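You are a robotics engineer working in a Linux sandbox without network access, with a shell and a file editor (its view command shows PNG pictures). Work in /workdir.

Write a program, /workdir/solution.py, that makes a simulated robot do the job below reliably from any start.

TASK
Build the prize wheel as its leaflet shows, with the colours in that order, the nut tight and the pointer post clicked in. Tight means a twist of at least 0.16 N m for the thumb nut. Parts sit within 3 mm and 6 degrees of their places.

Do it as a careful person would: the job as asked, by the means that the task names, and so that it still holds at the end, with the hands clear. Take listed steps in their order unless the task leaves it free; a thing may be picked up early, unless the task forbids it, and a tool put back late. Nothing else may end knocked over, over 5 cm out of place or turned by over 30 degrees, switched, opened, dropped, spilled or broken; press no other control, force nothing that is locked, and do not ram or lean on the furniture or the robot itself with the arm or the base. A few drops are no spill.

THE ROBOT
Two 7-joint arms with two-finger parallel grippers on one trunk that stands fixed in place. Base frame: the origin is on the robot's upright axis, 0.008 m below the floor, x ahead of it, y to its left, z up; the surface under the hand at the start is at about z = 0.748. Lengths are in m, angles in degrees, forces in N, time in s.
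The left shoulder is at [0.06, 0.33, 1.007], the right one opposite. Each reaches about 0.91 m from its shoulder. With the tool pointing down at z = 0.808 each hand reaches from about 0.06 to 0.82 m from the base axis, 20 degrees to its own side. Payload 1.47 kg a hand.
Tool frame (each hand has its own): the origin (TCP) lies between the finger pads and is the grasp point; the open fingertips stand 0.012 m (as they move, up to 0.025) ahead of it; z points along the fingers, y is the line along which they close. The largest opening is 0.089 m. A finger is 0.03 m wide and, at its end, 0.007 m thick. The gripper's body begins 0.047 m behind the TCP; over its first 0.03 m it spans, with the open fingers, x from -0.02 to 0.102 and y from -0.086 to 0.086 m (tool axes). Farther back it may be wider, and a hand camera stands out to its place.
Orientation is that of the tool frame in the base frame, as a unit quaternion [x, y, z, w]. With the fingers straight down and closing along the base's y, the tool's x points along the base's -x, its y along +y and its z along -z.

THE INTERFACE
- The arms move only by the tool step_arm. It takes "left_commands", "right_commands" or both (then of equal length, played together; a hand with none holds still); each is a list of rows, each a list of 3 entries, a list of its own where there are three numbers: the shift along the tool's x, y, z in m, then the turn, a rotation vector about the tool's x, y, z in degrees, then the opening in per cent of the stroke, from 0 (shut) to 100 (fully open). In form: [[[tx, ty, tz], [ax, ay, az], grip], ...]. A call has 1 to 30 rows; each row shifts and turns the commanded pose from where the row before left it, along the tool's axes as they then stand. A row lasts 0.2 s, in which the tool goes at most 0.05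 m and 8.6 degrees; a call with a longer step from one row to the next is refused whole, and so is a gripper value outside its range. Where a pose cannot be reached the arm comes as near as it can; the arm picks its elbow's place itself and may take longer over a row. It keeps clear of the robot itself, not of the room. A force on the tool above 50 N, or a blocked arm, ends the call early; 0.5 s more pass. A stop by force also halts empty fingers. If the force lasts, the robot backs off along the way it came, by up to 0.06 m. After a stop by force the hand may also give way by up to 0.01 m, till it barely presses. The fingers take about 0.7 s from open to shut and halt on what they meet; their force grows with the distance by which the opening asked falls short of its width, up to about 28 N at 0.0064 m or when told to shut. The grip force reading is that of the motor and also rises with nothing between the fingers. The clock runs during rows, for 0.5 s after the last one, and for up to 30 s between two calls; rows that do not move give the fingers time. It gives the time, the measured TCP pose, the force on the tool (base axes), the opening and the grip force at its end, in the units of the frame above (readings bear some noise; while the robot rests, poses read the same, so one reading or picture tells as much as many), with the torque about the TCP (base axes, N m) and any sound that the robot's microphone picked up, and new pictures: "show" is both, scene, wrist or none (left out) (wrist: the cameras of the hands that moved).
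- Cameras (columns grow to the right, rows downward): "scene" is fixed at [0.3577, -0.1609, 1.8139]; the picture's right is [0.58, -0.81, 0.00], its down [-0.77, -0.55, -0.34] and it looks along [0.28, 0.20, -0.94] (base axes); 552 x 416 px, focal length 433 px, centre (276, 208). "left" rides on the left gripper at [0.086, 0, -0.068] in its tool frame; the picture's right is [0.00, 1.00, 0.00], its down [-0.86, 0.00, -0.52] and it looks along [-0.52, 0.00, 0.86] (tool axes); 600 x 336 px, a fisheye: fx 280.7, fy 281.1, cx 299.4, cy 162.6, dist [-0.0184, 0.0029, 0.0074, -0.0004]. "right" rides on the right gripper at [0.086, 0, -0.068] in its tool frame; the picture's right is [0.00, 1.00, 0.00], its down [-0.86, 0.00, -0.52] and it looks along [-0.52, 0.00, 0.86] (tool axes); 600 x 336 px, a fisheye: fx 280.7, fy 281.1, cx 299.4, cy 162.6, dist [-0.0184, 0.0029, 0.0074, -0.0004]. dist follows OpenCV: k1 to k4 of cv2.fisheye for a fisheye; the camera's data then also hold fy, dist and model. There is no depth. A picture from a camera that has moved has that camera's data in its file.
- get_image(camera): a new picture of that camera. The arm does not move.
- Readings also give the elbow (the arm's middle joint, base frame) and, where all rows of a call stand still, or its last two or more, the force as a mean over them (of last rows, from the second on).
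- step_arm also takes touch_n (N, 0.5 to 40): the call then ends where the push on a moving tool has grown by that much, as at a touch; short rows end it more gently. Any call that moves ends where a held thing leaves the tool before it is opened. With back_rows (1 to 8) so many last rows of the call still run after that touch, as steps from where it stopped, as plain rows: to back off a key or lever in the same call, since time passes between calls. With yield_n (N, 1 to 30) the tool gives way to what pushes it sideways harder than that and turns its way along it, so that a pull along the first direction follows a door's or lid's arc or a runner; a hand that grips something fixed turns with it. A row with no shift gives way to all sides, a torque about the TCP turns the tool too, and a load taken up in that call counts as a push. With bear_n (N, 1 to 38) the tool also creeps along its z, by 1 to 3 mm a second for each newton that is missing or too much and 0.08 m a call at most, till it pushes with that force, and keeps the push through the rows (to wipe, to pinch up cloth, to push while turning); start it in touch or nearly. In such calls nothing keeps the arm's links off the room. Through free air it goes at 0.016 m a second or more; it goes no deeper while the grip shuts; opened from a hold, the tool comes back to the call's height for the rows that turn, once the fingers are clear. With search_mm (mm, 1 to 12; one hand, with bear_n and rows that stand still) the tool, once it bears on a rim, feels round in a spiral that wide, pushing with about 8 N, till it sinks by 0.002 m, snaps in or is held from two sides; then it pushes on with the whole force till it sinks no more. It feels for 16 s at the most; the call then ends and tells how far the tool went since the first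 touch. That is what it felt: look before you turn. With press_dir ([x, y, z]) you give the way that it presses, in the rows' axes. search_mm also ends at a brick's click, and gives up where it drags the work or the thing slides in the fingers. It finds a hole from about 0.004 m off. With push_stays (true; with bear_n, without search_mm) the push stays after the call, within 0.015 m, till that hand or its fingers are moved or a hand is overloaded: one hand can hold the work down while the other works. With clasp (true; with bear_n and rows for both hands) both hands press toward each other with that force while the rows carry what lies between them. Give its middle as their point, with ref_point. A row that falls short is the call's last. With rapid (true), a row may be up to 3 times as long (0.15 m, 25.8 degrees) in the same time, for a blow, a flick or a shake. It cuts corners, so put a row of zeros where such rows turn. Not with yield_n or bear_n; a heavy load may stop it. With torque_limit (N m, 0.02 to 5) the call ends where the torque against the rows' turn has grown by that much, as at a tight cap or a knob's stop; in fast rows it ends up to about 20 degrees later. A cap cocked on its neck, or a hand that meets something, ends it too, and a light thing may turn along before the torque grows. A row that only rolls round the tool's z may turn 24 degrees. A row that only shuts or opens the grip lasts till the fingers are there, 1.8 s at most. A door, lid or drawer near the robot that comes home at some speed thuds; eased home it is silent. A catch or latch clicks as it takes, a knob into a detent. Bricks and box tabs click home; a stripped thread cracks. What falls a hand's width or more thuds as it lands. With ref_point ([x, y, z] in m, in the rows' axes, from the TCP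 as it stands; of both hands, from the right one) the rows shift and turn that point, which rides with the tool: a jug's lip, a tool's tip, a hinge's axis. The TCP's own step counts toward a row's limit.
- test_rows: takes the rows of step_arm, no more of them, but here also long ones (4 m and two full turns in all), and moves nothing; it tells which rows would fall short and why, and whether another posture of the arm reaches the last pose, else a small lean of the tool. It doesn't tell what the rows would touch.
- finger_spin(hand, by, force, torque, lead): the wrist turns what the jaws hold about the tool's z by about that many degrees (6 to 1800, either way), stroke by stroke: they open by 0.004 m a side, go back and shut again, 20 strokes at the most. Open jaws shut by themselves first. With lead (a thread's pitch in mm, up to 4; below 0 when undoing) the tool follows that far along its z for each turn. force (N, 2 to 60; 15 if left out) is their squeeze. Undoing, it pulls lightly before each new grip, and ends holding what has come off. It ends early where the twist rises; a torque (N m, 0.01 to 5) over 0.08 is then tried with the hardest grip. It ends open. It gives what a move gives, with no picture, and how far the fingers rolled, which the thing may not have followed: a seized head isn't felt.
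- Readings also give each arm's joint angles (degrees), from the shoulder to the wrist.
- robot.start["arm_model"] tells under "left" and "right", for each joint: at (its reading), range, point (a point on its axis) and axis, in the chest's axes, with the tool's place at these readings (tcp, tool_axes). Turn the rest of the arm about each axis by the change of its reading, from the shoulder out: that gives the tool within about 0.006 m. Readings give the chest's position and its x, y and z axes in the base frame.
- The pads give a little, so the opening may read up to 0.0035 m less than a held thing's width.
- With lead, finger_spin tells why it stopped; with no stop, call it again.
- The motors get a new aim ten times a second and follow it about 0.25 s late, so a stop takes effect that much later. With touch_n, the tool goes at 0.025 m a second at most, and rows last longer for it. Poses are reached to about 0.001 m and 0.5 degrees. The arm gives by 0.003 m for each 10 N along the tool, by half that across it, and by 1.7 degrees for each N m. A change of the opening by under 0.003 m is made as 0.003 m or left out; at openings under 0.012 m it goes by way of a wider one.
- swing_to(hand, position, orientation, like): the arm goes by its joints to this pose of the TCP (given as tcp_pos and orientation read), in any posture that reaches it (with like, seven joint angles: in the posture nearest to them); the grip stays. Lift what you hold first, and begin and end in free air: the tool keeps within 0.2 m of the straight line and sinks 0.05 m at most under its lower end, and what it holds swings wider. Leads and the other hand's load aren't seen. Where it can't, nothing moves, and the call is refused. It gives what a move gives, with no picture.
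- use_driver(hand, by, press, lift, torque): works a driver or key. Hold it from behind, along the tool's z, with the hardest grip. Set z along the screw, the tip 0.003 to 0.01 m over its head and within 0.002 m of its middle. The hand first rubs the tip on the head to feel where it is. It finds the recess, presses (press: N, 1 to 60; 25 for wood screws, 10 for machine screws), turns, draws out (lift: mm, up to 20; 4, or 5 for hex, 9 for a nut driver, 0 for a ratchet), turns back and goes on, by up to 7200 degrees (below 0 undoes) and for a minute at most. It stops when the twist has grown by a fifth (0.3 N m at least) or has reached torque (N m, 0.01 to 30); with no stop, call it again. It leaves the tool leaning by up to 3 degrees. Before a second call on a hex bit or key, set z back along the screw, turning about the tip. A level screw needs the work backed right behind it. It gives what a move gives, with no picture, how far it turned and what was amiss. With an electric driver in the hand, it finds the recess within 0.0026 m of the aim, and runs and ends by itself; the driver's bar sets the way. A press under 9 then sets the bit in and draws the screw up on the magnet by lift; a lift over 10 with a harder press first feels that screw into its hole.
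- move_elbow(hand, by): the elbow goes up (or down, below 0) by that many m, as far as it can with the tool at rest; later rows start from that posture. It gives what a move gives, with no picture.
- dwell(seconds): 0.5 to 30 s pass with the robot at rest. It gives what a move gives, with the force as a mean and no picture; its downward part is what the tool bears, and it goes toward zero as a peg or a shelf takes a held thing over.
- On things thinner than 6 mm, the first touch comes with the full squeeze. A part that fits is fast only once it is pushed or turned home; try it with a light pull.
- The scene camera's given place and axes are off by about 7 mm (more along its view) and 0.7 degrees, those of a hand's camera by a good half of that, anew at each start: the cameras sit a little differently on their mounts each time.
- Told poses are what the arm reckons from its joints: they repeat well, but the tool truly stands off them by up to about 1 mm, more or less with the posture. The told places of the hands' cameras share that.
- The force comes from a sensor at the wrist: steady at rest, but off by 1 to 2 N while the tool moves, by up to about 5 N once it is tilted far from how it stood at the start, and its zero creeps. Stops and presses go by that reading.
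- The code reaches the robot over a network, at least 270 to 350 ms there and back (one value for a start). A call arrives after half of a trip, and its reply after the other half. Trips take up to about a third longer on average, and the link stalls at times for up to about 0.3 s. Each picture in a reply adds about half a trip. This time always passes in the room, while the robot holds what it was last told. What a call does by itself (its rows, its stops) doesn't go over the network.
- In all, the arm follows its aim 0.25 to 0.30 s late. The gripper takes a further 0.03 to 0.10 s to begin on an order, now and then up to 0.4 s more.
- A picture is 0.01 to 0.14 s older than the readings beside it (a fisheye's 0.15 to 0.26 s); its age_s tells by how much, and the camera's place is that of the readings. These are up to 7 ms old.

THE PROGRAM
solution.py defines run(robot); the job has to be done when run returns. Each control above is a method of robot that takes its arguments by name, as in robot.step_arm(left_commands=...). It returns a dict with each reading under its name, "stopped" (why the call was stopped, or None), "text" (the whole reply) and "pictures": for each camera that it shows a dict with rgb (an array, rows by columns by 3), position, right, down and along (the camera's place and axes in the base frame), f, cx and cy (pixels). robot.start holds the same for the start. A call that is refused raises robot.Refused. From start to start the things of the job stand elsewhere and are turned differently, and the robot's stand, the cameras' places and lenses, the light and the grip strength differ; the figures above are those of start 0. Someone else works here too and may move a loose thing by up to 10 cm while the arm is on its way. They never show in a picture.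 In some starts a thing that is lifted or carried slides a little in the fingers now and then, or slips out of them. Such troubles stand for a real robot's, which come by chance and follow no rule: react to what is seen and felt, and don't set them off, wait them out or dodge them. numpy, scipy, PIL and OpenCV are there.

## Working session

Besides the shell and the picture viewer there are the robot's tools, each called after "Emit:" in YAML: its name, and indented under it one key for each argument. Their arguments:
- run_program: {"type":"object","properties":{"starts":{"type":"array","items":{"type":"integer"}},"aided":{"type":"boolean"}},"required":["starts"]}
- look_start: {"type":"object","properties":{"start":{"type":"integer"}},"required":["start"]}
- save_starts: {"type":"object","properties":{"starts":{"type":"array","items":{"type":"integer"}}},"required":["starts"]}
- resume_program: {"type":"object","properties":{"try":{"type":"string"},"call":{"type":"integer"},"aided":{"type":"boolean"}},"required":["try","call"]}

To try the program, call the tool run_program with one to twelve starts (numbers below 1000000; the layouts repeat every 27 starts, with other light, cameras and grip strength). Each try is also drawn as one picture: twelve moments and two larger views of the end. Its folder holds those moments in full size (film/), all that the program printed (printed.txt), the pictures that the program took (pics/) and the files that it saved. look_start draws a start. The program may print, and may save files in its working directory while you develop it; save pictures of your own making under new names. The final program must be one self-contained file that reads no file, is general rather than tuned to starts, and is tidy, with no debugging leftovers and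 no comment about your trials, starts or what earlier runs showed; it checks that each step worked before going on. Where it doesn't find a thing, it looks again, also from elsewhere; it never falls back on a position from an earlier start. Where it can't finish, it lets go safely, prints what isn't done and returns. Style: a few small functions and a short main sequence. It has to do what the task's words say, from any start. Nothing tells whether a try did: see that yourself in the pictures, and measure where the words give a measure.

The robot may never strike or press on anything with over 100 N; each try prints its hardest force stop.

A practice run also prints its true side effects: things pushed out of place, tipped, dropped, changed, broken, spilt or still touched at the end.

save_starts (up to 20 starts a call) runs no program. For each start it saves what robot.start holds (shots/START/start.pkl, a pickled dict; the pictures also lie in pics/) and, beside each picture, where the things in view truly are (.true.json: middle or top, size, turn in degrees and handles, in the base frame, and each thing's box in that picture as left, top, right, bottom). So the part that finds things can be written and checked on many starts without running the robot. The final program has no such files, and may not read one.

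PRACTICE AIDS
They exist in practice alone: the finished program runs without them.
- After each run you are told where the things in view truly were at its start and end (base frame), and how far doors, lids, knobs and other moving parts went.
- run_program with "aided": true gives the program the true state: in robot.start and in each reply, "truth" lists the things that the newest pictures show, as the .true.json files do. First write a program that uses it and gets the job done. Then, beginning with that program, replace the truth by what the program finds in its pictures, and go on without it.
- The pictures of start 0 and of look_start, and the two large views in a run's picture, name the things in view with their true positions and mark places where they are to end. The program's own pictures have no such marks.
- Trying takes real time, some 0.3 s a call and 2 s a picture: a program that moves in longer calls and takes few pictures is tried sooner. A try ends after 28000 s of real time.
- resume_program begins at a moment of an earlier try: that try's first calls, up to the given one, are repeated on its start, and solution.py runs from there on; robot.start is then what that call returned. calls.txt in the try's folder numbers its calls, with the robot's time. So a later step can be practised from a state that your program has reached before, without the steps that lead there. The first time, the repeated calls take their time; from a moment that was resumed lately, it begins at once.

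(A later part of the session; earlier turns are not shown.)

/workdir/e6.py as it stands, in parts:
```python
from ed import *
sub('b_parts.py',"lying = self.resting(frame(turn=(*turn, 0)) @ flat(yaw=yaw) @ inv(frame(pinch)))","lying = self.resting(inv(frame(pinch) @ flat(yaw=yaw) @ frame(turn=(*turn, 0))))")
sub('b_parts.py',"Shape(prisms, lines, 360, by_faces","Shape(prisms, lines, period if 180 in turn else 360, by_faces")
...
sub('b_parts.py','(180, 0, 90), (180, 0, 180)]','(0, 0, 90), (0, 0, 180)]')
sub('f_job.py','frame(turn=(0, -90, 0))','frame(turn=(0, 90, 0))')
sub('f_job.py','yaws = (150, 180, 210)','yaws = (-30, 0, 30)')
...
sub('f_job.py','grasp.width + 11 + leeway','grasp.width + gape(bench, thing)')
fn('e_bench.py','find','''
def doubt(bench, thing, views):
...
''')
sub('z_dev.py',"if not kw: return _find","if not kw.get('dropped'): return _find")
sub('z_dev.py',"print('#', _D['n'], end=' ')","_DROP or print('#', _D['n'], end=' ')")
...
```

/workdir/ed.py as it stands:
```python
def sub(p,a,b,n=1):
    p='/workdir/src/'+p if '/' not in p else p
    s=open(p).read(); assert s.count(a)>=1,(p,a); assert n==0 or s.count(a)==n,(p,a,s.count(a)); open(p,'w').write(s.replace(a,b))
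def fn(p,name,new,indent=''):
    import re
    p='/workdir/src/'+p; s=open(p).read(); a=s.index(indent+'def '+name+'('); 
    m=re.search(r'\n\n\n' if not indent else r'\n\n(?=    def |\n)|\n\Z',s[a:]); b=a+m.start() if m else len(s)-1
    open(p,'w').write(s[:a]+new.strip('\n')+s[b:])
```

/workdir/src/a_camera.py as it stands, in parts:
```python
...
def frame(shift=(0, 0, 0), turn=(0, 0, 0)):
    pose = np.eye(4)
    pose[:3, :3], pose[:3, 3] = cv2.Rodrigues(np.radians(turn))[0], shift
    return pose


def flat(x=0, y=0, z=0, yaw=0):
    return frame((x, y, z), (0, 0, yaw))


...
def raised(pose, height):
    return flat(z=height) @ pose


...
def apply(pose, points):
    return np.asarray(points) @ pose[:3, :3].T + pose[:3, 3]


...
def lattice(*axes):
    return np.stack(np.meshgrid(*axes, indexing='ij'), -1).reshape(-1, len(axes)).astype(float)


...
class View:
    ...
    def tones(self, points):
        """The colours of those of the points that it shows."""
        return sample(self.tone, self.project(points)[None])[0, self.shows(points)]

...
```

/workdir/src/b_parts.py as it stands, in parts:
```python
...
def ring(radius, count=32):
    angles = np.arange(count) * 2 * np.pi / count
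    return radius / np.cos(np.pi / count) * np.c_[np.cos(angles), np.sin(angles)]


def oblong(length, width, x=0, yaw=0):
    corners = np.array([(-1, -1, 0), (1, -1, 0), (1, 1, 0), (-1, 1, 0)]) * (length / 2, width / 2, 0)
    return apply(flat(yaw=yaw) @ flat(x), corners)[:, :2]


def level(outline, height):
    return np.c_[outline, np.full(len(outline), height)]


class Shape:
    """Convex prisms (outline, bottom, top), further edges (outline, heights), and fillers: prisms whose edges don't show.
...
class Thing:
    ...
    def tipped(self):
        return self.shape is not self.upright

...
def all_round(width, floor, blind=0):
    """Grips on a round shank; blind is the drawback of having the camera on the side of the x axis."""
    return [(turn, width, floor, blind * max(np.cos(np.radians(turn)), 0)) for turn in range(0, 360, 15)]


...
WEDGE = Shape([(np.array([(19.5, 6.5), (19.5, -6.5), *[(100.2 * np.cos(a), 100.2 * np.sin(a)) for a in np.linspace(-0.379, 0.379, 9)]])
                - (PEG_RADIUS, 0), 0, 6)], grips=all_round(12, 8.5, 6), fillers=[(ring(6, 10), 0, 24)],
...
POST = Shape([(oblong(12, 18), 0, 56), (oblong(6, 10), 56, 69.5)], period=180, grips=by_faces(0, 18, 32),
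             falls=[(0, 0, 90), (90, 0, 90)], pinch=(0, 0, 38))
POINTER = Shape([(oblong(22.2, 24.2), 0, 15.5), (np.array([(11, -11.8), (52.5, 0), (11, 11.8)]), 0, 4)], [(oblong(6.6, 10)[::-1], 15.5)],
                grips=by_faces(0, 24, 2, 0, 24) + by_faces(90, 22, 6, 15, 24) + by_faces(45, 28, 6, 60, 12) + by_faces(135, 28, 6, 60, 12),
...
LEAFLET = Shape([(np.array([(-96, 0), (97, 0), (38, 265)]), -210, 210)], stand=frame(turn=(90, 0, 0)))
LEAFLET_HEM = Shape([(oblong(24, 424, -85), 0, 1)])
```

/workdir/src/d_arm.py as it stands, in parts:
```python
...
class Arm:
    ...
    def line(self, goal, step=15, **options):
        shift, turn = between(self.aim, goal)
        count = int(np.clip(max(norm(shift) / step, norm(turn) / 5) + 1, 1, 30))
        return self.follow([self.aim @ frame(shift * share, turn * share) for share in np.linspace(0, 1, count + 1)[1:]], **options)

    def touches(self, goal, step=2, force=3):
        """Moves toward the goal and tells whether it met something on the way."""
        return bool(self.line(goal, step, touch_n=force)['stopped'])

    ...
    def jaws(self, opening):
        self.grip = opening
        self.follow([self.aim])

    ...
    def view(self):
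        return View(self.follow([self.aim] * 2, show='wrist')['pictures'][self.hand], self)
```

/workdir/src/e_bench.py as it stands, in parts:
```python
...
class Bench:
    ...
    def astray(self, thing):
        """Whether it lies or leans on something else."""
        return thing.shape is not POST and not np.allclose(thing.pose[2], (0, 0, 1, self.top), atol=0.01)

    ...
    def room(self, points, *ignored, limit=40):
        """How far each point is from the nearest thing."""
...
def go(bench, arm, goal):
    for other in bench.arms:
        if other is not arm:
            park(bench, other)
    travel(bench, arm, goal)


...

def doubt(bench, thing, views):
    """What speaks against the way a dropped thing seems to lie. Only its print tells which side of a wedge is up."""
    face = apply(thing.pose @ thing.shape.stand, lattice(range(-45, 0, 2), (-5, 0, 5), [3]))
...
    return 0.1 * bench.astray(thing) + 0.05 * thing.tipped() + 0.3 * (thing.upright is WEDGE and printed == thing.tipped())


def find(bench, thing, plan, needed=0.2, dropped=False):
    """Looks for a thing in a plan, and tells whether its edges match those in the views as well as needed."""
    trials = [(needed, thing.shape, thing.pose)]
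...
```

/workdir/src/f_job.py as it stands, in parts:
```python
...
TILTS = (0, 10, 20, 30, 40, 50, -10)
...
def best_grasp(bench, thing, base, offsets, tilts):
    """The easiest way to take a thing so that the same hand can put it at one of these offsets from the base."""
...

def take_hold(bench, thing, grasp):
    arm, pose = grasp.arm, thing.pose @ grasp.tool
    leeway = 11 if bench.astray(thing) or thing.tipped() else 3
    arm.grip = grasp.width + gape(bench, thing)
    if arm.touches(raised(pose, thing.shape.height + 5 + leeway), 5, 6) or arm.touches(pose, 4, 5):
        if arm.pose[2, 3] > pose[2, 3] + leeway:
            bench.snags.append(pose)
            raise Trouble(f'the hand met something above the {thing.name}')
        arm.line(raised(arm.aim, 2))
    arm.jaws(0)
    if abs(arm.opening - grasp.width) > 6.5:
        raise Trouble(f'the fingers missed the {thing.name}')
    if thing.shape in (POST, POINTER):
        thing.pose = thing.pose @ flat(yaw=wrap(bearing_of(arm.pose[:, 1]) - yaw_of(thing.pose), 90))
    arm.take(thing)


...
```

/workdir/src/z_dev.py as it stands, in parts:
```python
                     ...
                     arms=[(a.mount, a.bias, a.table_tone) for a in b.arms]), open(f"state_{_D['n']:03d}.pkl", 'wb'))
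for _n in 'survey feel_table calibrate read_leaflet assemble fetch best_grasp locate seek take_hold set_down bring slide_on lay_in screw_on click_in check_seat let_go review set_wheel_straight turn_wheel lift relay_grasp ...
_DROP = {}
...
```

View /workdir/v/a.png

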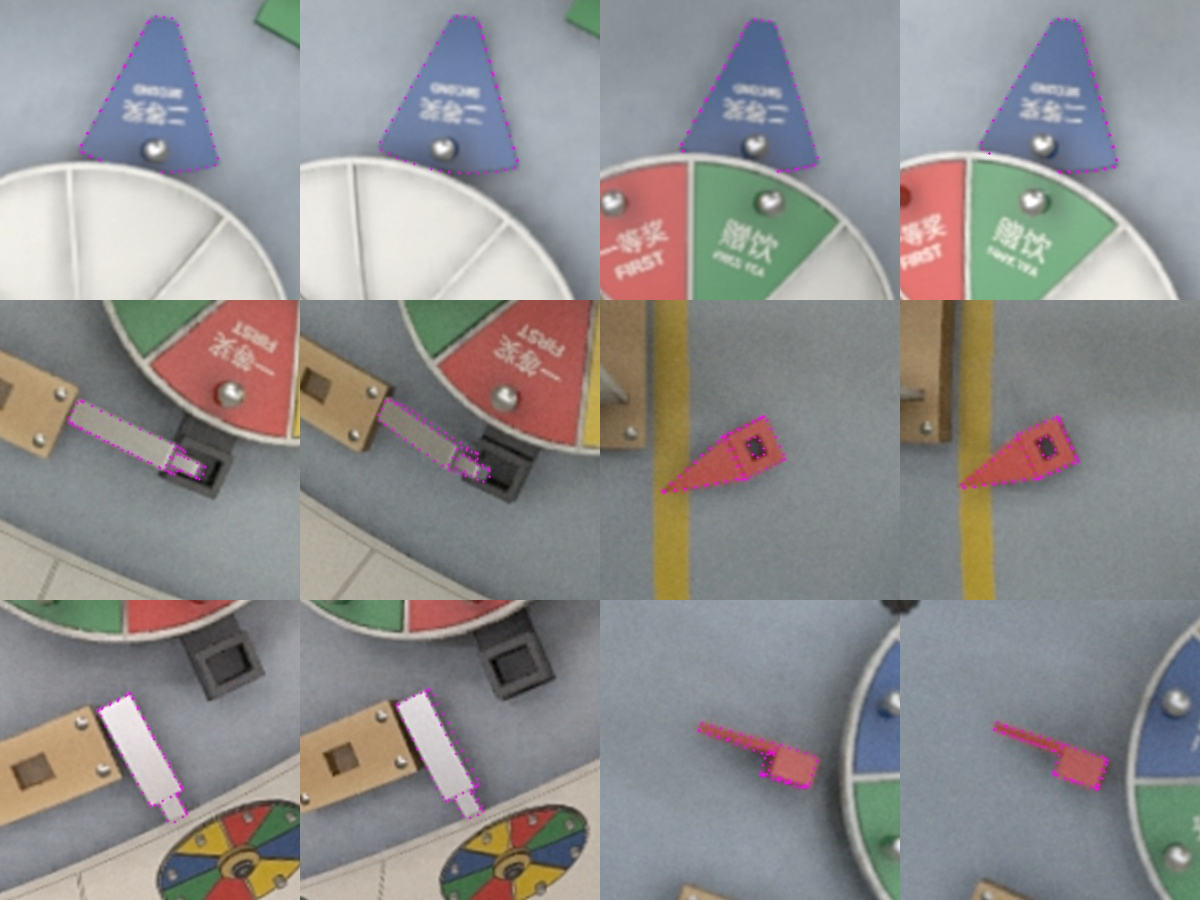

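```bash
cd /workdir && python - <<'P'
from ed import *
sub('b_parts.py','[(oblong(6.6, 10)[::-1], 15.5)],\n                grips=','\n                [(oblong(6.6, 10)[::-1], 0, 15.5)],\n                grips=')
sub('b_parts.py',"0, 4)], \n","0, 4)],\n")
sub('b_parts.py',"LEAFLET_HEM = ","SPOT = Shape([(ring(3, 6), -1, 0)], grips=all_round(0, 0))\nLEAFLET_HEM = ")
fn('e_bench.py','doubt','''
def doubt(bench, thing, views):
    """What speaks against the way a dropped thing seems to lie. Only its print tells which side of a wedge is up."""
    face = apply(thing.pose @ thing.shape.stand, lattice(range(-45, 0, 2), (-5, 0, 5), [3]))
    printed = any(len(tones) > 30 and np.median(tones.std(0)) > 0.1 for tones in (view.tones(face) for view in views))
    wrong_side = thing.upright is WEDGE and printed == thing.tipped()
    alone = bench.room(apply(thing.pose, thing.shape.points), thing).min() > 10
    return (0.3 if alone else 0.1) * bench.astray(thing) + 0.05 * thing.tipped() + 0.3 * wrong_side
''')
sub('f_job.py','def take_hold(','''def drag_clear(bench, thing):
    """Draws a thing that lies hemmed in on the table toward free room, with the shut fingertips bearing on its top."""
    body, edges = apply(thing.pose, thing.shape.corners[0]), apply(thing.pose, thing.shape.points)
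    column = np.vstack([edges, level(edges[:, :2], bench.top + 30)])
    shift = max(level(ring(30, 16), 0), key=lambda shift: sum(np.log(bench.room(column + shift * share, thing).clip(0.2)).sum()
                                                              for share in (0.3, 0.6, 1)))
    spot = Thing('spot', SPOT, thing.colour)
    spot.pose = flat(*body.mean(0)[:2], body[:, 2].max() + 12)
    grasp = best_grasp(bench, spot, spot.pose, [frame(shift)], TILTS)
    arm, above = grasp.arm, grasp.arm and spot.pose @ grasp.tool
    if grasp.cost < 150 and body[:, 2].min() < bench.top + 8 and thing.shape is not POST:
        go(bench, arm, raised(above, 50))
        arm.jaws(0)
        if arm.touches(raised(above, bench.top + 3 - spot.pose[2, 3])) and arm.pose[2, 3] < above[2, 3] - 8:
            arm.line(frame(shift) @ arm.aim, 3, bear_n=4, press_dir=(-arm.aim[2, :3]).tolist())
        arm.line(raised(arm.aim, 50))


def take_hold(''')
sub('f_job.py','''            bench.snags.append(pose)
''','''            bench.snags.append(pose)
            arm.line(raised(arm.aim, 50))
            drag_clear(bench, thing)
''')
sub('z_dev.py',' lift relay_grasp',' lift relay_grasp drag_clear')
P
python lint.py; python t_seek.py 029_start9:1256 029_start20:723:784 028_start3:186 025_start9:146 025_start3:92 | cut -c1-150;  ls runs/029_start9/state* runs/029_start20/state* | sed 's/.*start//' | tr '\n' ' '; grep -h "^DROP" runs/029_start20/log.txt | awk '{print $2,$NF}' | tr '\n' ' '
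```

```text
unused set()
long [475, 857]
029_start9 1256 pointer 4 z 0 lean 180 yaw 114 ('true', 180, -66.0, [-5, 2, 0]) [(0.7, 4, 17), (0.69, 4, 17), (0.69, 4, 17)] 16
029_start20 723 pointer 0 z 1 lean 15 yaw -71 ('true', 180, -69.0, [-5, 1, 1]) [(0.69, 4, 17), (0.69, 4, 6), (0.68, 4, 16)] 15
029_start20 784 pointer 2 z 0 lean 90 yaw -175 ('true', 90, 186.0, [-2, -1, 0]) [(0.45, 2, 16), (0.44, 2, 20), (0.42, 2, 6)] 15
028_start3 186 yellow wedge 1 z 3 lean 171 yaw 71 ('true', 171, 153.0, [0, -11, 4]) [(0.71, 1, 16), (0.71, 1, 7), (0.7, 1, 6)] 7
025_start9 146 disc 0 z 9 lean 5 yaw 2 ('true', 5, 227.0, [0, 0, -2]) [(0.8, 0, 34), (0.8, 0, 16), (0.8, 0, 6)] 2
025_start3 92 bearing 0 z 17 lean 8 yaw 2 ('true', 0, 263.0, [-1, 1, 1]) [(0.82, 0, 17), (0.82, 0, 17), (0.82, 0, 16)] 2
20/state_069.pkl 20/state_093.pkl 20/state_115.pkl 20/state_165.pkl 20/state_216.pkl 20/state_260.pkl 20/state_305.pkl 20/state_346.pkl 20/state_390.pkl 20/state_434.pkl 20/state_478.pkl 20/state_496.pkl 20/state_560.pkl 20/state_686.pkl 9/state_067.pkl 9/state_089.pkl 9/state_110.pkl 9/state_1110.pkl 9/state_1230.pkl 9/state_165.pkl 9/state_214.pkl 9/state_374.pkl 9/state_454.pkl 9/state_532.pkl 9/state_621.pkl 9/state_831.pkl 9/state_888.pkl 9/state_907.pkl red 0 yellow 0 blue 0 green 0 red 0 yellow 0 blue 0 green 0 nut 0 post 90 pointer 180 pointer 90 
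```

```bash
cd /workdir && wc -l src/*.py && cat mk.sh && cat src/a_camera.py src/b_parts.py
```

```text
  119 src/a_camera.py
  115 src/b_parts.py
  170 src/c_vision.py
  121 src/d_arm.py
  347 src/e_bench.py
  404 src/f_job.py
  150 src/z_dev.py
 1426 total
#!/bin/bash
# mk.sh [final | runs/X/state_N.pkl]
cd /workdir; cat src/[a-y]_*.py > solution.py; [ "$1" = final ] || cat src/z_dev.py >> solution.py
python - "$1" <<'P'
import sys,ast,pickle,re
s=open('/workdir/solution.py').read(); a=sys.argv[1]
if a.endswith('.pkl'):
    d=pickle.load(open(a,'rb')); d['n']=int(re.search(r'state_(\d+)',a)[1]); s=s.replace('_RESUME = None','_RESUME = %r'%pickle.dumps(d)); open('/workdir/solution.py','w').write(s)
import os
if os.environ.get('DROP'): s=s.replace('_DROP = {}','_DROP = dict(%s)'%os.environ['DROP']); open('/workdir/solution.py','w').write(s)
ast.parse(s); print(s.count('\n'),'lines')
P
"""Builds the prize wheel. Lengths are in mm and angles in degrees; a pose is a 4x4 matrix in the base frame."""
from collections import namedtuple

import cv2
import numpy as np
from numpy.linalg import inv, norm
from scipy.spatial import ConvexHull, KDTree
from scipy.spatial.transform import Rotation


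class Trouble(Exception):
    """A step did not work out."""


# ---------------------------------------------------------------- poses

def frame(shift=(0, 0, 0), turn=(0, 0, 0)):
    pose = np.eye(4)
    pose[:3, :3], pose[:3, 3] = cv2.Rodrigues(np.radians(turn))[0], shift
    return pose


def flat(x=0, y=0, z=0, yaw=0):
    return frame((x, y, z), (0, 0, yaw))


def tool_pose(x, y, z, yaw, tilt, cant=0):
    """The tool pointing down with its camera toward yaw, the fingers leaning that way by tilt and sideways by cant."""
    return flat(x, y, z, yaw) @ frame(turn=(180 + cant, 0, 0)) @ frame(turn=(0, tilt, 0))


def raised(pose, height):
    return flat(z=height) @ pose


def about(pivot, change):
    """The motion that shifts and turns by change in the pivot's axes."""
    return pivot @ frame(change[:3], change[3:]) @ inv(pivot)


def between(start, end):
    """The shift and the turn that lead from start to end, in the axes of start."""
    step = inv(start) @ end
    return step[:3, 3], Rotation.from_matrix(step[:3, :3]).as_rotvec(degrees=True)


def apply(pose, points):
    return np.asarray(points) @ pose[:3, :3].T + pose[:3, 3]


def bearing_of(vector):
    return np.degrees(np.arctan2(vector[1], vector[0]))


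def yaw_of(pose):
    return bearing_of(pose[:, 0])


def wrap(angle, period=360):
    return (angle + period / 2) % period - period / 2


def apart(a, b):
    return norm(a[:2, 3] - b[:2, 3])


def unit(vectors):
    return vectors / (norm(vectors, axis=-1, keepdims=True) + 1e-12)


def lattice(*axes):
    return np.stack(np.meshgrid(*axes, indexing='ij'), -1).reshape(-1, len(axes)).astype(float)


def fingertip(opening):
    """How far the fingertips stand ahead of the TCP."""
    return np.sqrt(55 ** 2 - (opening / 2 - 9) ** 2) - 30


# ---------------------------------------------------------------- pictures

class View:
    """A picture from an arm's camera."""

    def __init__(self, picture, arm):
        self.lens, self.mount, self.bias = picture, arm.mount, arm.bias
        self.told = frame(np.multiply(picture['position'], 1000))
        self.told[:3, :3] = np.transpose([picture[axis] for axis in ('right', 'down', 'along')])
        rgb = cv2.GaussianBlur(np.float32(picture['rgb']) / 255, (0, 0), 0.7)
        self.lab, self.tone = cv2.cvtColor(rgb, cv2.COLOR_RGB2Lab), np.log(rgb + 0.02)
        self.clear = np.zeros(rgb.shape[:2], np.uint8)
        cv2.circle(self.clear[3:-20], (int(picture['cx']), int(picture['cy'])), 275, 1, -1)
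        margin = 0.5 if arm.mount.any() else 7
        pad, tip, half = arm.opening / 2 - margin, fingertip(arm.opening) + margin, 15 + margin
        finger = np.vstack([lattice((-half, half), (pad, pad + 2 * margin + thick), [tip - back]) for thick, back in ((8, 0), (18, 52))])
        knuckle = lattice((-20, 20), (pad + 4, pad + 48), (-47, tip - 42))
        for part in (finger, knuckle, finger * (1, -1, 1), knuckle * (1, -1, 1)):
            cv2.fillConvexPoly(self.clear, cv2.convexHull(np.int32(self.project(apply(arm.pose, part)))), 0)

    def camera(self):
        return frame(self.bias) @ self.told @ frame(self.mount[:3], self.mount[3:])

    def shows(self, points):
        return sample(self.clear, self.project(points)[None], cv2.INTER_NEAREST)[0] > 0

    def tones(self, points):
        """The colours of those of the points that it shows."""
        return sample(self.tone, self.project(points)[None])[0, self.shows(points)]

    def project(self, points):
        x, y, z = np.moveaxis(apply(inv(self.camera()), points), -1, 0)
        radius = np.hypot(x, y) + 1e-9
        angle = np.arctan2(radius, z)
        scale = angle * np.polyval([*self.lens['dist'][::-1], 1], angle ** 2) / radius
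        return np.stack([self.lens['cx'] + self.lens['f'] * scale * x, self.lens['cy'] + self.lens['fy'] * scale * y], -1)


def sample(image, pixels, method=cv2.INTER_LINEAR):
    return cv2.remap(image, np.float32(pixels), None, method)


# ---------------------------------------------------------------- the kit

def ring(radius, count=32):
    angles = np.arange(count) * 2 * np.pi / count
    return radius / np.cos(np.pi / count) * np.c_[np.cos(angles), np.sin(angles)]


def oblong(length, width, x=0, yaw=0):
    corners = np.array([(-1, -1, 0), (1, -1, 0), (1, 1, 0), (-1, 1, 0)]) * (length / 2, width / 2, 0)
    return apply(flat(yaw=yaw) @ flat(x), corners)[:, :2]


def level(outline, height):
    return np.c_[outline, np.full(len(outline), height)]


class Shape:
    """Convex prisms (outline, bottom, top), further edges (outline, heights), and fillers: prisms whose edges don't show.

    It looks the same after a turn by period (0: round). Its grips tell, for turns of the hand about its z axis,
    its width between the pads, how far above its underside the fingertips stay, and what speaks against that grip.
    Each of its falls (a yaw and the turn about x and y that undoes it) leaves it lying as another shape, gripped at the pinch.
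    """

    def __init__(self, prisms, lines=(), period=360, grips=(), fillers=(), stand=np.eye(4), falls=(), pinch=(0, 0, 0)):
        self.period, self.grips, self.stand = period, grips, stand
        self.twist = {0: 0, 45: 22}.get(period, 6)
        loops = [level(outline, height) for outline, *heights in [*prisms, *lines] for height in heights]
        sides = [side for loop in loops for side in zip(loop, np.roll(loop, -1, 0))]
        for outline, bottom, top in prisms:
            if len(outline) < 5 and top - bottom > 10:
                sides += zip(level(outline, bottom), level(outline, top))
        marks = [(a + (b - a) * (i + 0.5) / count, unit(b - a)) for a, b in sides
                 for count in [max(1, int(norm(b - a) ** 0.6 - 1))] for i in range(count)]
        self.points = apply(stand, [point for point, _ in marks])
        self.ahead = apply(stand, [point + 0.1 * tangent for point, tangent in marks])
        self.corners = [apply(stand, np.vstack([level(outline, z) for z in heights])) for outline, *heights in [*prisms, *fillers]]
        faces = [np.unique(ConvexHull(corners).equations.round(5), axis=0) for corners in self.corners]
        self.faces, self.firsts = np.vstack(faces), np.cumsum([0] + [len(f) for f in faces[:-1]])
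        self.radius, self.height = np.hypot(*np.vstack(self.corners)[:, :2].T).max(), np.vstack(self.corners)[:, 2].max()
        self.fallen = []
        for yaw, *turn in falls:
            lying = self.resting(inv(frame(pinch) @ flat(yaw=yaw) @ frame(turn=(*turn, 0))))
            across = apply(lying, np.vstack(self.corners))[:, 1]
            lying[1, 3] -= (across.min() + across.max()) / 2
            self.fallen.append(Shape(prisms, lines, period if 180 in turn else 360, by_faces(0, np.ptp(across), 1.5), fillers, lying))

    def resting(self, pose):
        """The pose, raised or lowered so that the shape's lowest corner is at height zero."""
        return raised(pose, -apply(pose, np.vstack(self.corners))[:, 2].min())


class Thing:
    def __init__(self, name, shape, colour):
        self.name, self.upright, self.shape, self.colour, self.pose = name, shape, shape, colour, None

    def tipped(self):
        return self.shape is not self.upright

    def outside(self, points):
        """How far the points lie outside each of its faces."""
        return apply(inv(self.pose), points) @ self.shape.faces[:, :3].T + self.shape.faces[:, 3]

    def distance(self, points):
        return np.maximum.reduceat(self.outside(points), self.shape.firsts, 1).min(1)

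    def hides(self, points, eye):
        near, far = self.outside(points) + 0.2, self.outside([eye]) + 0.2
        crossing = near / (near - far + 1e-9)
        enter = np.maximum.reduceat(np.where(near > far, crossing, 0), self.shape.firsts, 1)
        leave = np.minimum.reduceat(np.where(near > far, 1, crossing), self.shape.firsts, 1)
        return (np.maximum(enter, 0) < leave).any(1)


def move(things, motion):
    for thing in things:
        thing.pose = motion @ thing.pose


def all_round(width, floor, blind=0):
    """Grips on a round shank; blind is the drawback of having the camera on the side of the x axis."""
    return [(turn, width, floor, blind * max(np.cos(np.radians(turn)), 0)) for turn in range(0, 360, 15)]


def by_faces(turn, width, floor, drawback=0, skew=0):
    """Grips from two opposite sides, up to skew off square; the closing jaws turn the part straight."""
    return [(turn + side + off, width, floor, drawback + abs(off) * 1.5) for side in (0, 180) for off in range(-skew, skew + 1, 6)]


PEG_RADIUS, SOCKET_RADIUS, SPINDLE_TOP = 88.8, 125.7, 70
THREAD_LENGTH, PITCH, TIGHT = 7.5, 1.25, 0.22
FOOT = Shape([(ring(79.8, 60), 0, 10), (oblong(62, 30, 108.5), 0, 7), (oblong(23.8, 28, SOCKET_RADIUS), 0, 23),
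              (ring(4, 12), 0, SPINDLE_TOP)], [(oblong(14.3, 19.4, SOCKET_RADIUS), 23)])
BEARING = Shape([(ring(19.8), 0, 10)], [(ring(4.2, 12), 10)], 0, all_round(39.8, 1.5), falls=[(0, 0, 90)], pinch=(0, 0, 5))
RIBS = [oblong(86, 2.7, 59, 22.5 + 45 * k) for k in range(8)]
DISC = Shape([], [(ring(16), 27), (ring(105.1, 60), 10), (ring(102, 60)[::-1], 10)] + [(rib, 10.2) for rib in RIBS], 45, all_round(32, 12),
             [(ring(16), 5, 27), (ring(105, 60), 0, 8)])
WEDGE = Shape([(np.array([(19.5, 6.5), (19.5, -6.5), *[(100.2 * np.cos(a), 100.2 * np.sin(a)) for a in np.linspace(-0.379, 0.379, 9)]])
                - (PEG_RADIUS, 0), 0, 6)], grips=all_round(12, 8.5, 6), fillers=[(ring(6, 10), 0, 24)],
              falls=[(49, -46, 142), (-49, 46, 142)], pinch=(-29, 0, 3))
COVER = Shape([(ring(25.9), 0, 18.3)], [(ring(3.8, 12)[::-1], 18.3)], 0, all_round(51.8, 3), falls=[(0, 0, 90)], pinch=(0, 0, 9))
NUT = Shape([(ring(14.3), 6, 16)], [(ring(4, 12), 16)], 0, all_round(29, 3), [(ring(8, 12), 0, 6)],
            falls=[(0, 0, 90), (0, 0, 180)], pinch=(0, 0, 11))
POST = Shape([(oblong(12, 18), 0, 56), (oblong(6, 10), 56, 69.5)], period=180, grips=by_faces(0, 18, 32),
             falls=[(0, 0, 90), (90, 0, 90)], pinch=(0, 0, 38))
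POINTER = Shape([(oblong(22.2, 24.2), 0, 15.5), (np.array([(11, -11.8), (52.5, 0), (11, 11.8)]), 0, 4)],
                [(oblong(6.6, 10)[::-1], 0, 15.5)],
                grips=by_faces(0, 24, 2, 0, 24) + by_faces(90, 22, 6, 15, 24) + by_faces(45, 28, 6, 60, 12) + by_faces(135, 28, 6, 60, 12),
                falls=[(90, 0, 90), (-90, 0, 90), (0, 0, 90), (0, 0, 180)], pinch=(0, 0, 4))
HOLDER = Shape([(oblong(40, 80), 0, 14)], period=180)
LEAFLET = Shape([(np.array([(-96, 0), (97, 0), (38, 265)]), -210, 210)], stand=frame(turn=(90, 0, 0)))
SPOT = Shape([(ring(3, 6), -1, 0)], grips=all_round(0, 0))
LEAFLET_HEM = Shape([(oblong(24, 424, -85), 0, 1)])
```

```bash
cd /workdir && cat src/c_vision.py
```

```text
# ---------------------------------------------------------------- measuring by edges

# Which way the colour (in Lab) changes on entering a thing of that colour; for the others, any change is an edge.
ENTERING = {'red': (0, 0.85, 0.5), 'yellow': (0, 0, 1), 'green': (0, -0.85, 0.5), 'blue': (0, 0, -1), 'white': (1, 0, 0)}


def visible_edges(view, things, others):
    """Points on the things' edges that the view can show, points a little further along, and the change of colour there."""
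    eye, edges = view.camera()[:3, 3], []
    for thing in things:
        points = apply(thing.pose, thing.shape.points)
        side = np.sign((eye - points) @ (thing.pose @ thing.shape.stand)[:3, 2])
        edges.append((points, apply(thing.pose, thing.shape.ahead), np.outer(side, ENTERING.get(thing.colour, (0, 0, 0)))))
    points, ahead, entering = map(np.vstack, zip(*edges))
    shown = view.shows(points)
    for thing in {*things, *others}:
        shown[shown] = ~thing.hides(points[shown], eye)
    return points[shown], ahead[shown], entering[shown]


def edge_peaks(view, pixels, across, entering, reach):
    """The four strongest colour steps on a line through each pixel: where they lie and how much they count."""
    steps = np.arange(-reach - 1, reach + 1.1, 0.5)
    line = pixels[:, None] + steps[:, None] * across[:, None]
    strip = sum(sample(view.lab, line + across[:, None, ::-1] * (k, -k), cv2.INTER_CUBIC) for k in (-1, 0, 1)) / 3
    change = strip[:, 2:] - strip[:, :-2]
    slope = np.where(entering.any(1)[:, None], (change * entering[:, None]).sum(2).clip(0), norm(change, axis=2))
    before, here, after = slope[:, :-2], slope[:, 1:-1], slope[:, 2:]
    peak = here * (here >= before) * (here > after) * sample(view.clear, line[:, 2:-2], cv2.INTER_NEAREST)
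    place = steps[2:-2] + np.clip((before - after) / np.minimum(before - 2 * here + after, -1e-6), -1, 1) / 4
    best = np.argsort(-peak, 1)[:, :4]
    strength = np.take_along_axis(peak, best, 1) ** 2
    return np.take_along_axis(place, best, 1), strength / (strength + 6)


def best_match(slopes, places, weights, reach):
    """The unknowns (in units of their spread) that put the most points on edges, and each point's match."""
    guesses = np.random.default_rng(0).uniform(-1.2, 1.2, (40, slopes.shape[1]))
    guesses[0] = 0
    for blur in np.geomspace(max(reach / 6, 0.7), 0.7, 10):
        misses = places - (guesses @ slopes.T)[..., None]
        matches = weights * np.exp(-0.5 * (misses / blur) ** 2)
        miss, match = np.take_along_axis(misses, matches.argmax(2)[..., None], 2)[..., 0], matches.max(2)
        stiffness = slopes.T * match[:, None] @ slopes + np.eye(slopes.shape[1])
        guesses += np.linalg.solve(stiffness, (match * miss @ slopes - guesses)[..., None])[..., 0]
    best = np.argmax(match.sum(1) - (guesses ** 2).sum(1))
    return guesses[best], match[best]


def fit(views, things, spread, others=(), pivot=None, mount_spread=(0,) * 6):
    """Moves the things as one until their edges lie on those in the views, and gives the share that do.

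    spread bounds the shift and the turn in the pivot's axes; with mount_spread the camera's mount is fitted too.
    """
    pivot = things[0].pose if pivot is None else pivot
    spread = np.array([*spread, *mount_spread], float)
    for share in (1, 0.5, 0.25):
        changes, rows = np.diag(spread * share)[spread > 0], []
        for view in views:
            points, ahead, entering = visible_edges(view, things, others)
            if len(points) < 12:
                continue
            pixels = view.project(points)
            across = unit(view.project(ahead) - pixels)[:, ::-1] * (1, -1)
            moves = [about(view.camera(), -change[6:]) @ about(pivot, change[:6]) for change in changes / 100]
            slopes = np.transpose([((view.project(apply(move, points)) - pixels) * across).sum(1) * 100 for move in moves])
            reach = int(min(2 + 1.3 * norm(slopes, axis=1).max(), 40))
            rows.append((slopes, *edge_peaks(view, pixels, across, entering, reach)))
        if not rows:
            return 0
        amounts, match = best_match(*map(np.vstack, zip(*rows)), reach)
        change = amounts @ changes
        views[0].mount += change[6:]
        move(things, about(pivot, change[:6]))
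    return match.mean()


def fit_from(starts, views, things, spread, others=(), pivot=None):
    """Fits from each of the starts (a pose of the first thing, how unlikely it is) and keeps the best outcome."""
    trials = []
    for pose, doubt in starts:
        move(things, pose @ inv(things[0].pose))
        trials.append((fit(views, things, spread, others, pivot) - doubt, things[0].pose))
    match, pose = max(trials, key=lambda trial: trial[0])
    move(things, pose @ inv(things[0].pose))
    return match


# ---------------------------------------------------------------- finding by colour and outline

# Bounds of hue, chroma and lightness, all taken against the table's own colour.
COLOURS = {
    'red': ((15, 48), (0.35, 9), (-9, 9)),
    'yellow': ((68, 100), (0.35, 9), (-9, 9)),
    'green': ((125, 178), (0.18, 9), (-9, 9)),
    'blue': ((-140, -90), (0.12, 9), (-9, 9)),
    'wood': ((52, 71), (0.3, 0.9), (-9, 9)),
    'black': ((-180, 180), (0, 0.25), (-9, 0)),
    'white': ((35, 90), (0.09, 0.3), (-0.2, 9)),
    'paper': ((35, 90), (0.09, 0.3), (-0.2, 9)),
    'steel': ((20, 100), (0.05, 0.35), (-0.7, 9)),
    'table': ((-180, 180), (0, 0.06), (-0.6, 0.25)),
    'shaded table': ((-160, -100), (0, 0.16), (-0.6, 0.15)),
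}
CELL = 2


def edge_field(image, faint):
    """Two channels that tell the direction of the edges in an image, whatever their contrast."""
    across, down = (np.atleast_3d(cv2.Scharr(image, -1, *order)) / 32 for order in ((1, 0), (0, 1)))
    field = np.dstack([(across ** 2 - down ** 2).sum(2), (2 * across * down).sum(2)])
    return field / (norm(field, axis=2, keepdims=True) + np.float32(faint ** 2))


def overlap(image, pattern):
    return cv2.filter2D(image, -1, pattern, borderType=cv2.BORDER_CONSTANT)


def has_colour(tone, colour):
    red, green, blue = np.moveaxis(tone, -1, 0)
    tint = (red - green, (red + green) / 2 - blue)
    hue, chroma, lightness = bearing_of(tint), np.hypot(*tint), (red + green + blue) / 3
    inside = np.all([(low <= value) & (value <= high) for value, (low, high) in zip((hue, chroma, lightness), COLOURS[colour])], 0)
    glare = (lightness > 0.2) & (chroma < 0.3) & (colour in ('steel', 'white', 'paper'))
    return inside | glare


class Plan:
    """What some views show of low things on a level plane, as seen from straight above."""

    def __init__(self, views, middle, half):
        self.views, self.middle, self.half = views, middle, half
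        xs, ys = (np.arange(-h, h, CELL) + m for h, m in zip(half, middle))
        self.points = lattice(xs, ys, [middle[2]]).reshape(len(xs), len(ys), 3)
        tone = edges = total = 0
        for view in views:
            pixels = view.project(self.points + (0, 0, 8))
            weight = sample(view.clear, pixels, cv2.INTER_NEAREST) * unit(view.camera()[:3, 3] - self.points)[..., 2] ** 12
            weight = np.float32(weight[..., None])
            image = sample(view.tone, pixels)
            tone, edges, total = tone + weight * image, edges + weight * edge_field(image, 0.04), total + weight
        self.seen, self.edges = total[..., 0] > 1e-7, cv2.GaussianBlur(edges / (total + 1e-12), (0, 0), 0.7)
        self.tone = tone / (total + 1e-12)

    def raised(self, height):
        return Plan(self.views, np.add(self.middle, (0, 0, height)), self.half)

    def mask(self, colour):
        """Where the colour is; black counts by its depth, so that it stands out from a shadow too."""
        return np.float32(has_colour(self.tone, colour) * self.seen * (-2 * self.tone.mean(2) if colour == 'black' else 1))

    def best_place(self, shape, colour, allowed, turns=None):
        """Where among the allowed places a shape's colour and outline suit best: a score up to 1 and the pose."""
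        turns = np.arange(0, shape.period or 1, 6) if turns is None else turns
        mask, half, found = self.mask(colour), int(shape.radius / CELL) + 8, []
        for turn in turns:
            inside = np.zeros((2 * half + 1,) * 2, np.float32)
            for corners in shape.corners:
                outline = apply(flat(yaw=turn), corners)[:, 1::-1] / CELL + half
                cv2.fillConvexPoly(inside, cv2.convexHull(np.int32(outline * 16)), 1, shift=4)
            around = cv2.dilate(inside, np.ones((11, 11))) - cv2.dilate(inside, np.ones((5, 5)))
            rim = edge_field(cv2.GaussianBlur(inside, (0, 0), 0.8), 0.4)
            rim /= norm(rim, axis=2).sum()
            filled = overlap(mask, inside / inside.sum() - around / around.sum()).clip(0, 1)
            edged = sum(map(overlap, cv2.split(self.edges), cv2.split(rim))).clip(0)
            score = allowed * np.sqrt(filled * edged) / overlap(np.float32(self.seen), inside / inside.sum()).clip(0.7)
            found.append((score.max(), flat(*self.points.reshape(-1, 3)[score.argmax()], turn)))
        return max(found, key=lambda place: place[0])
```

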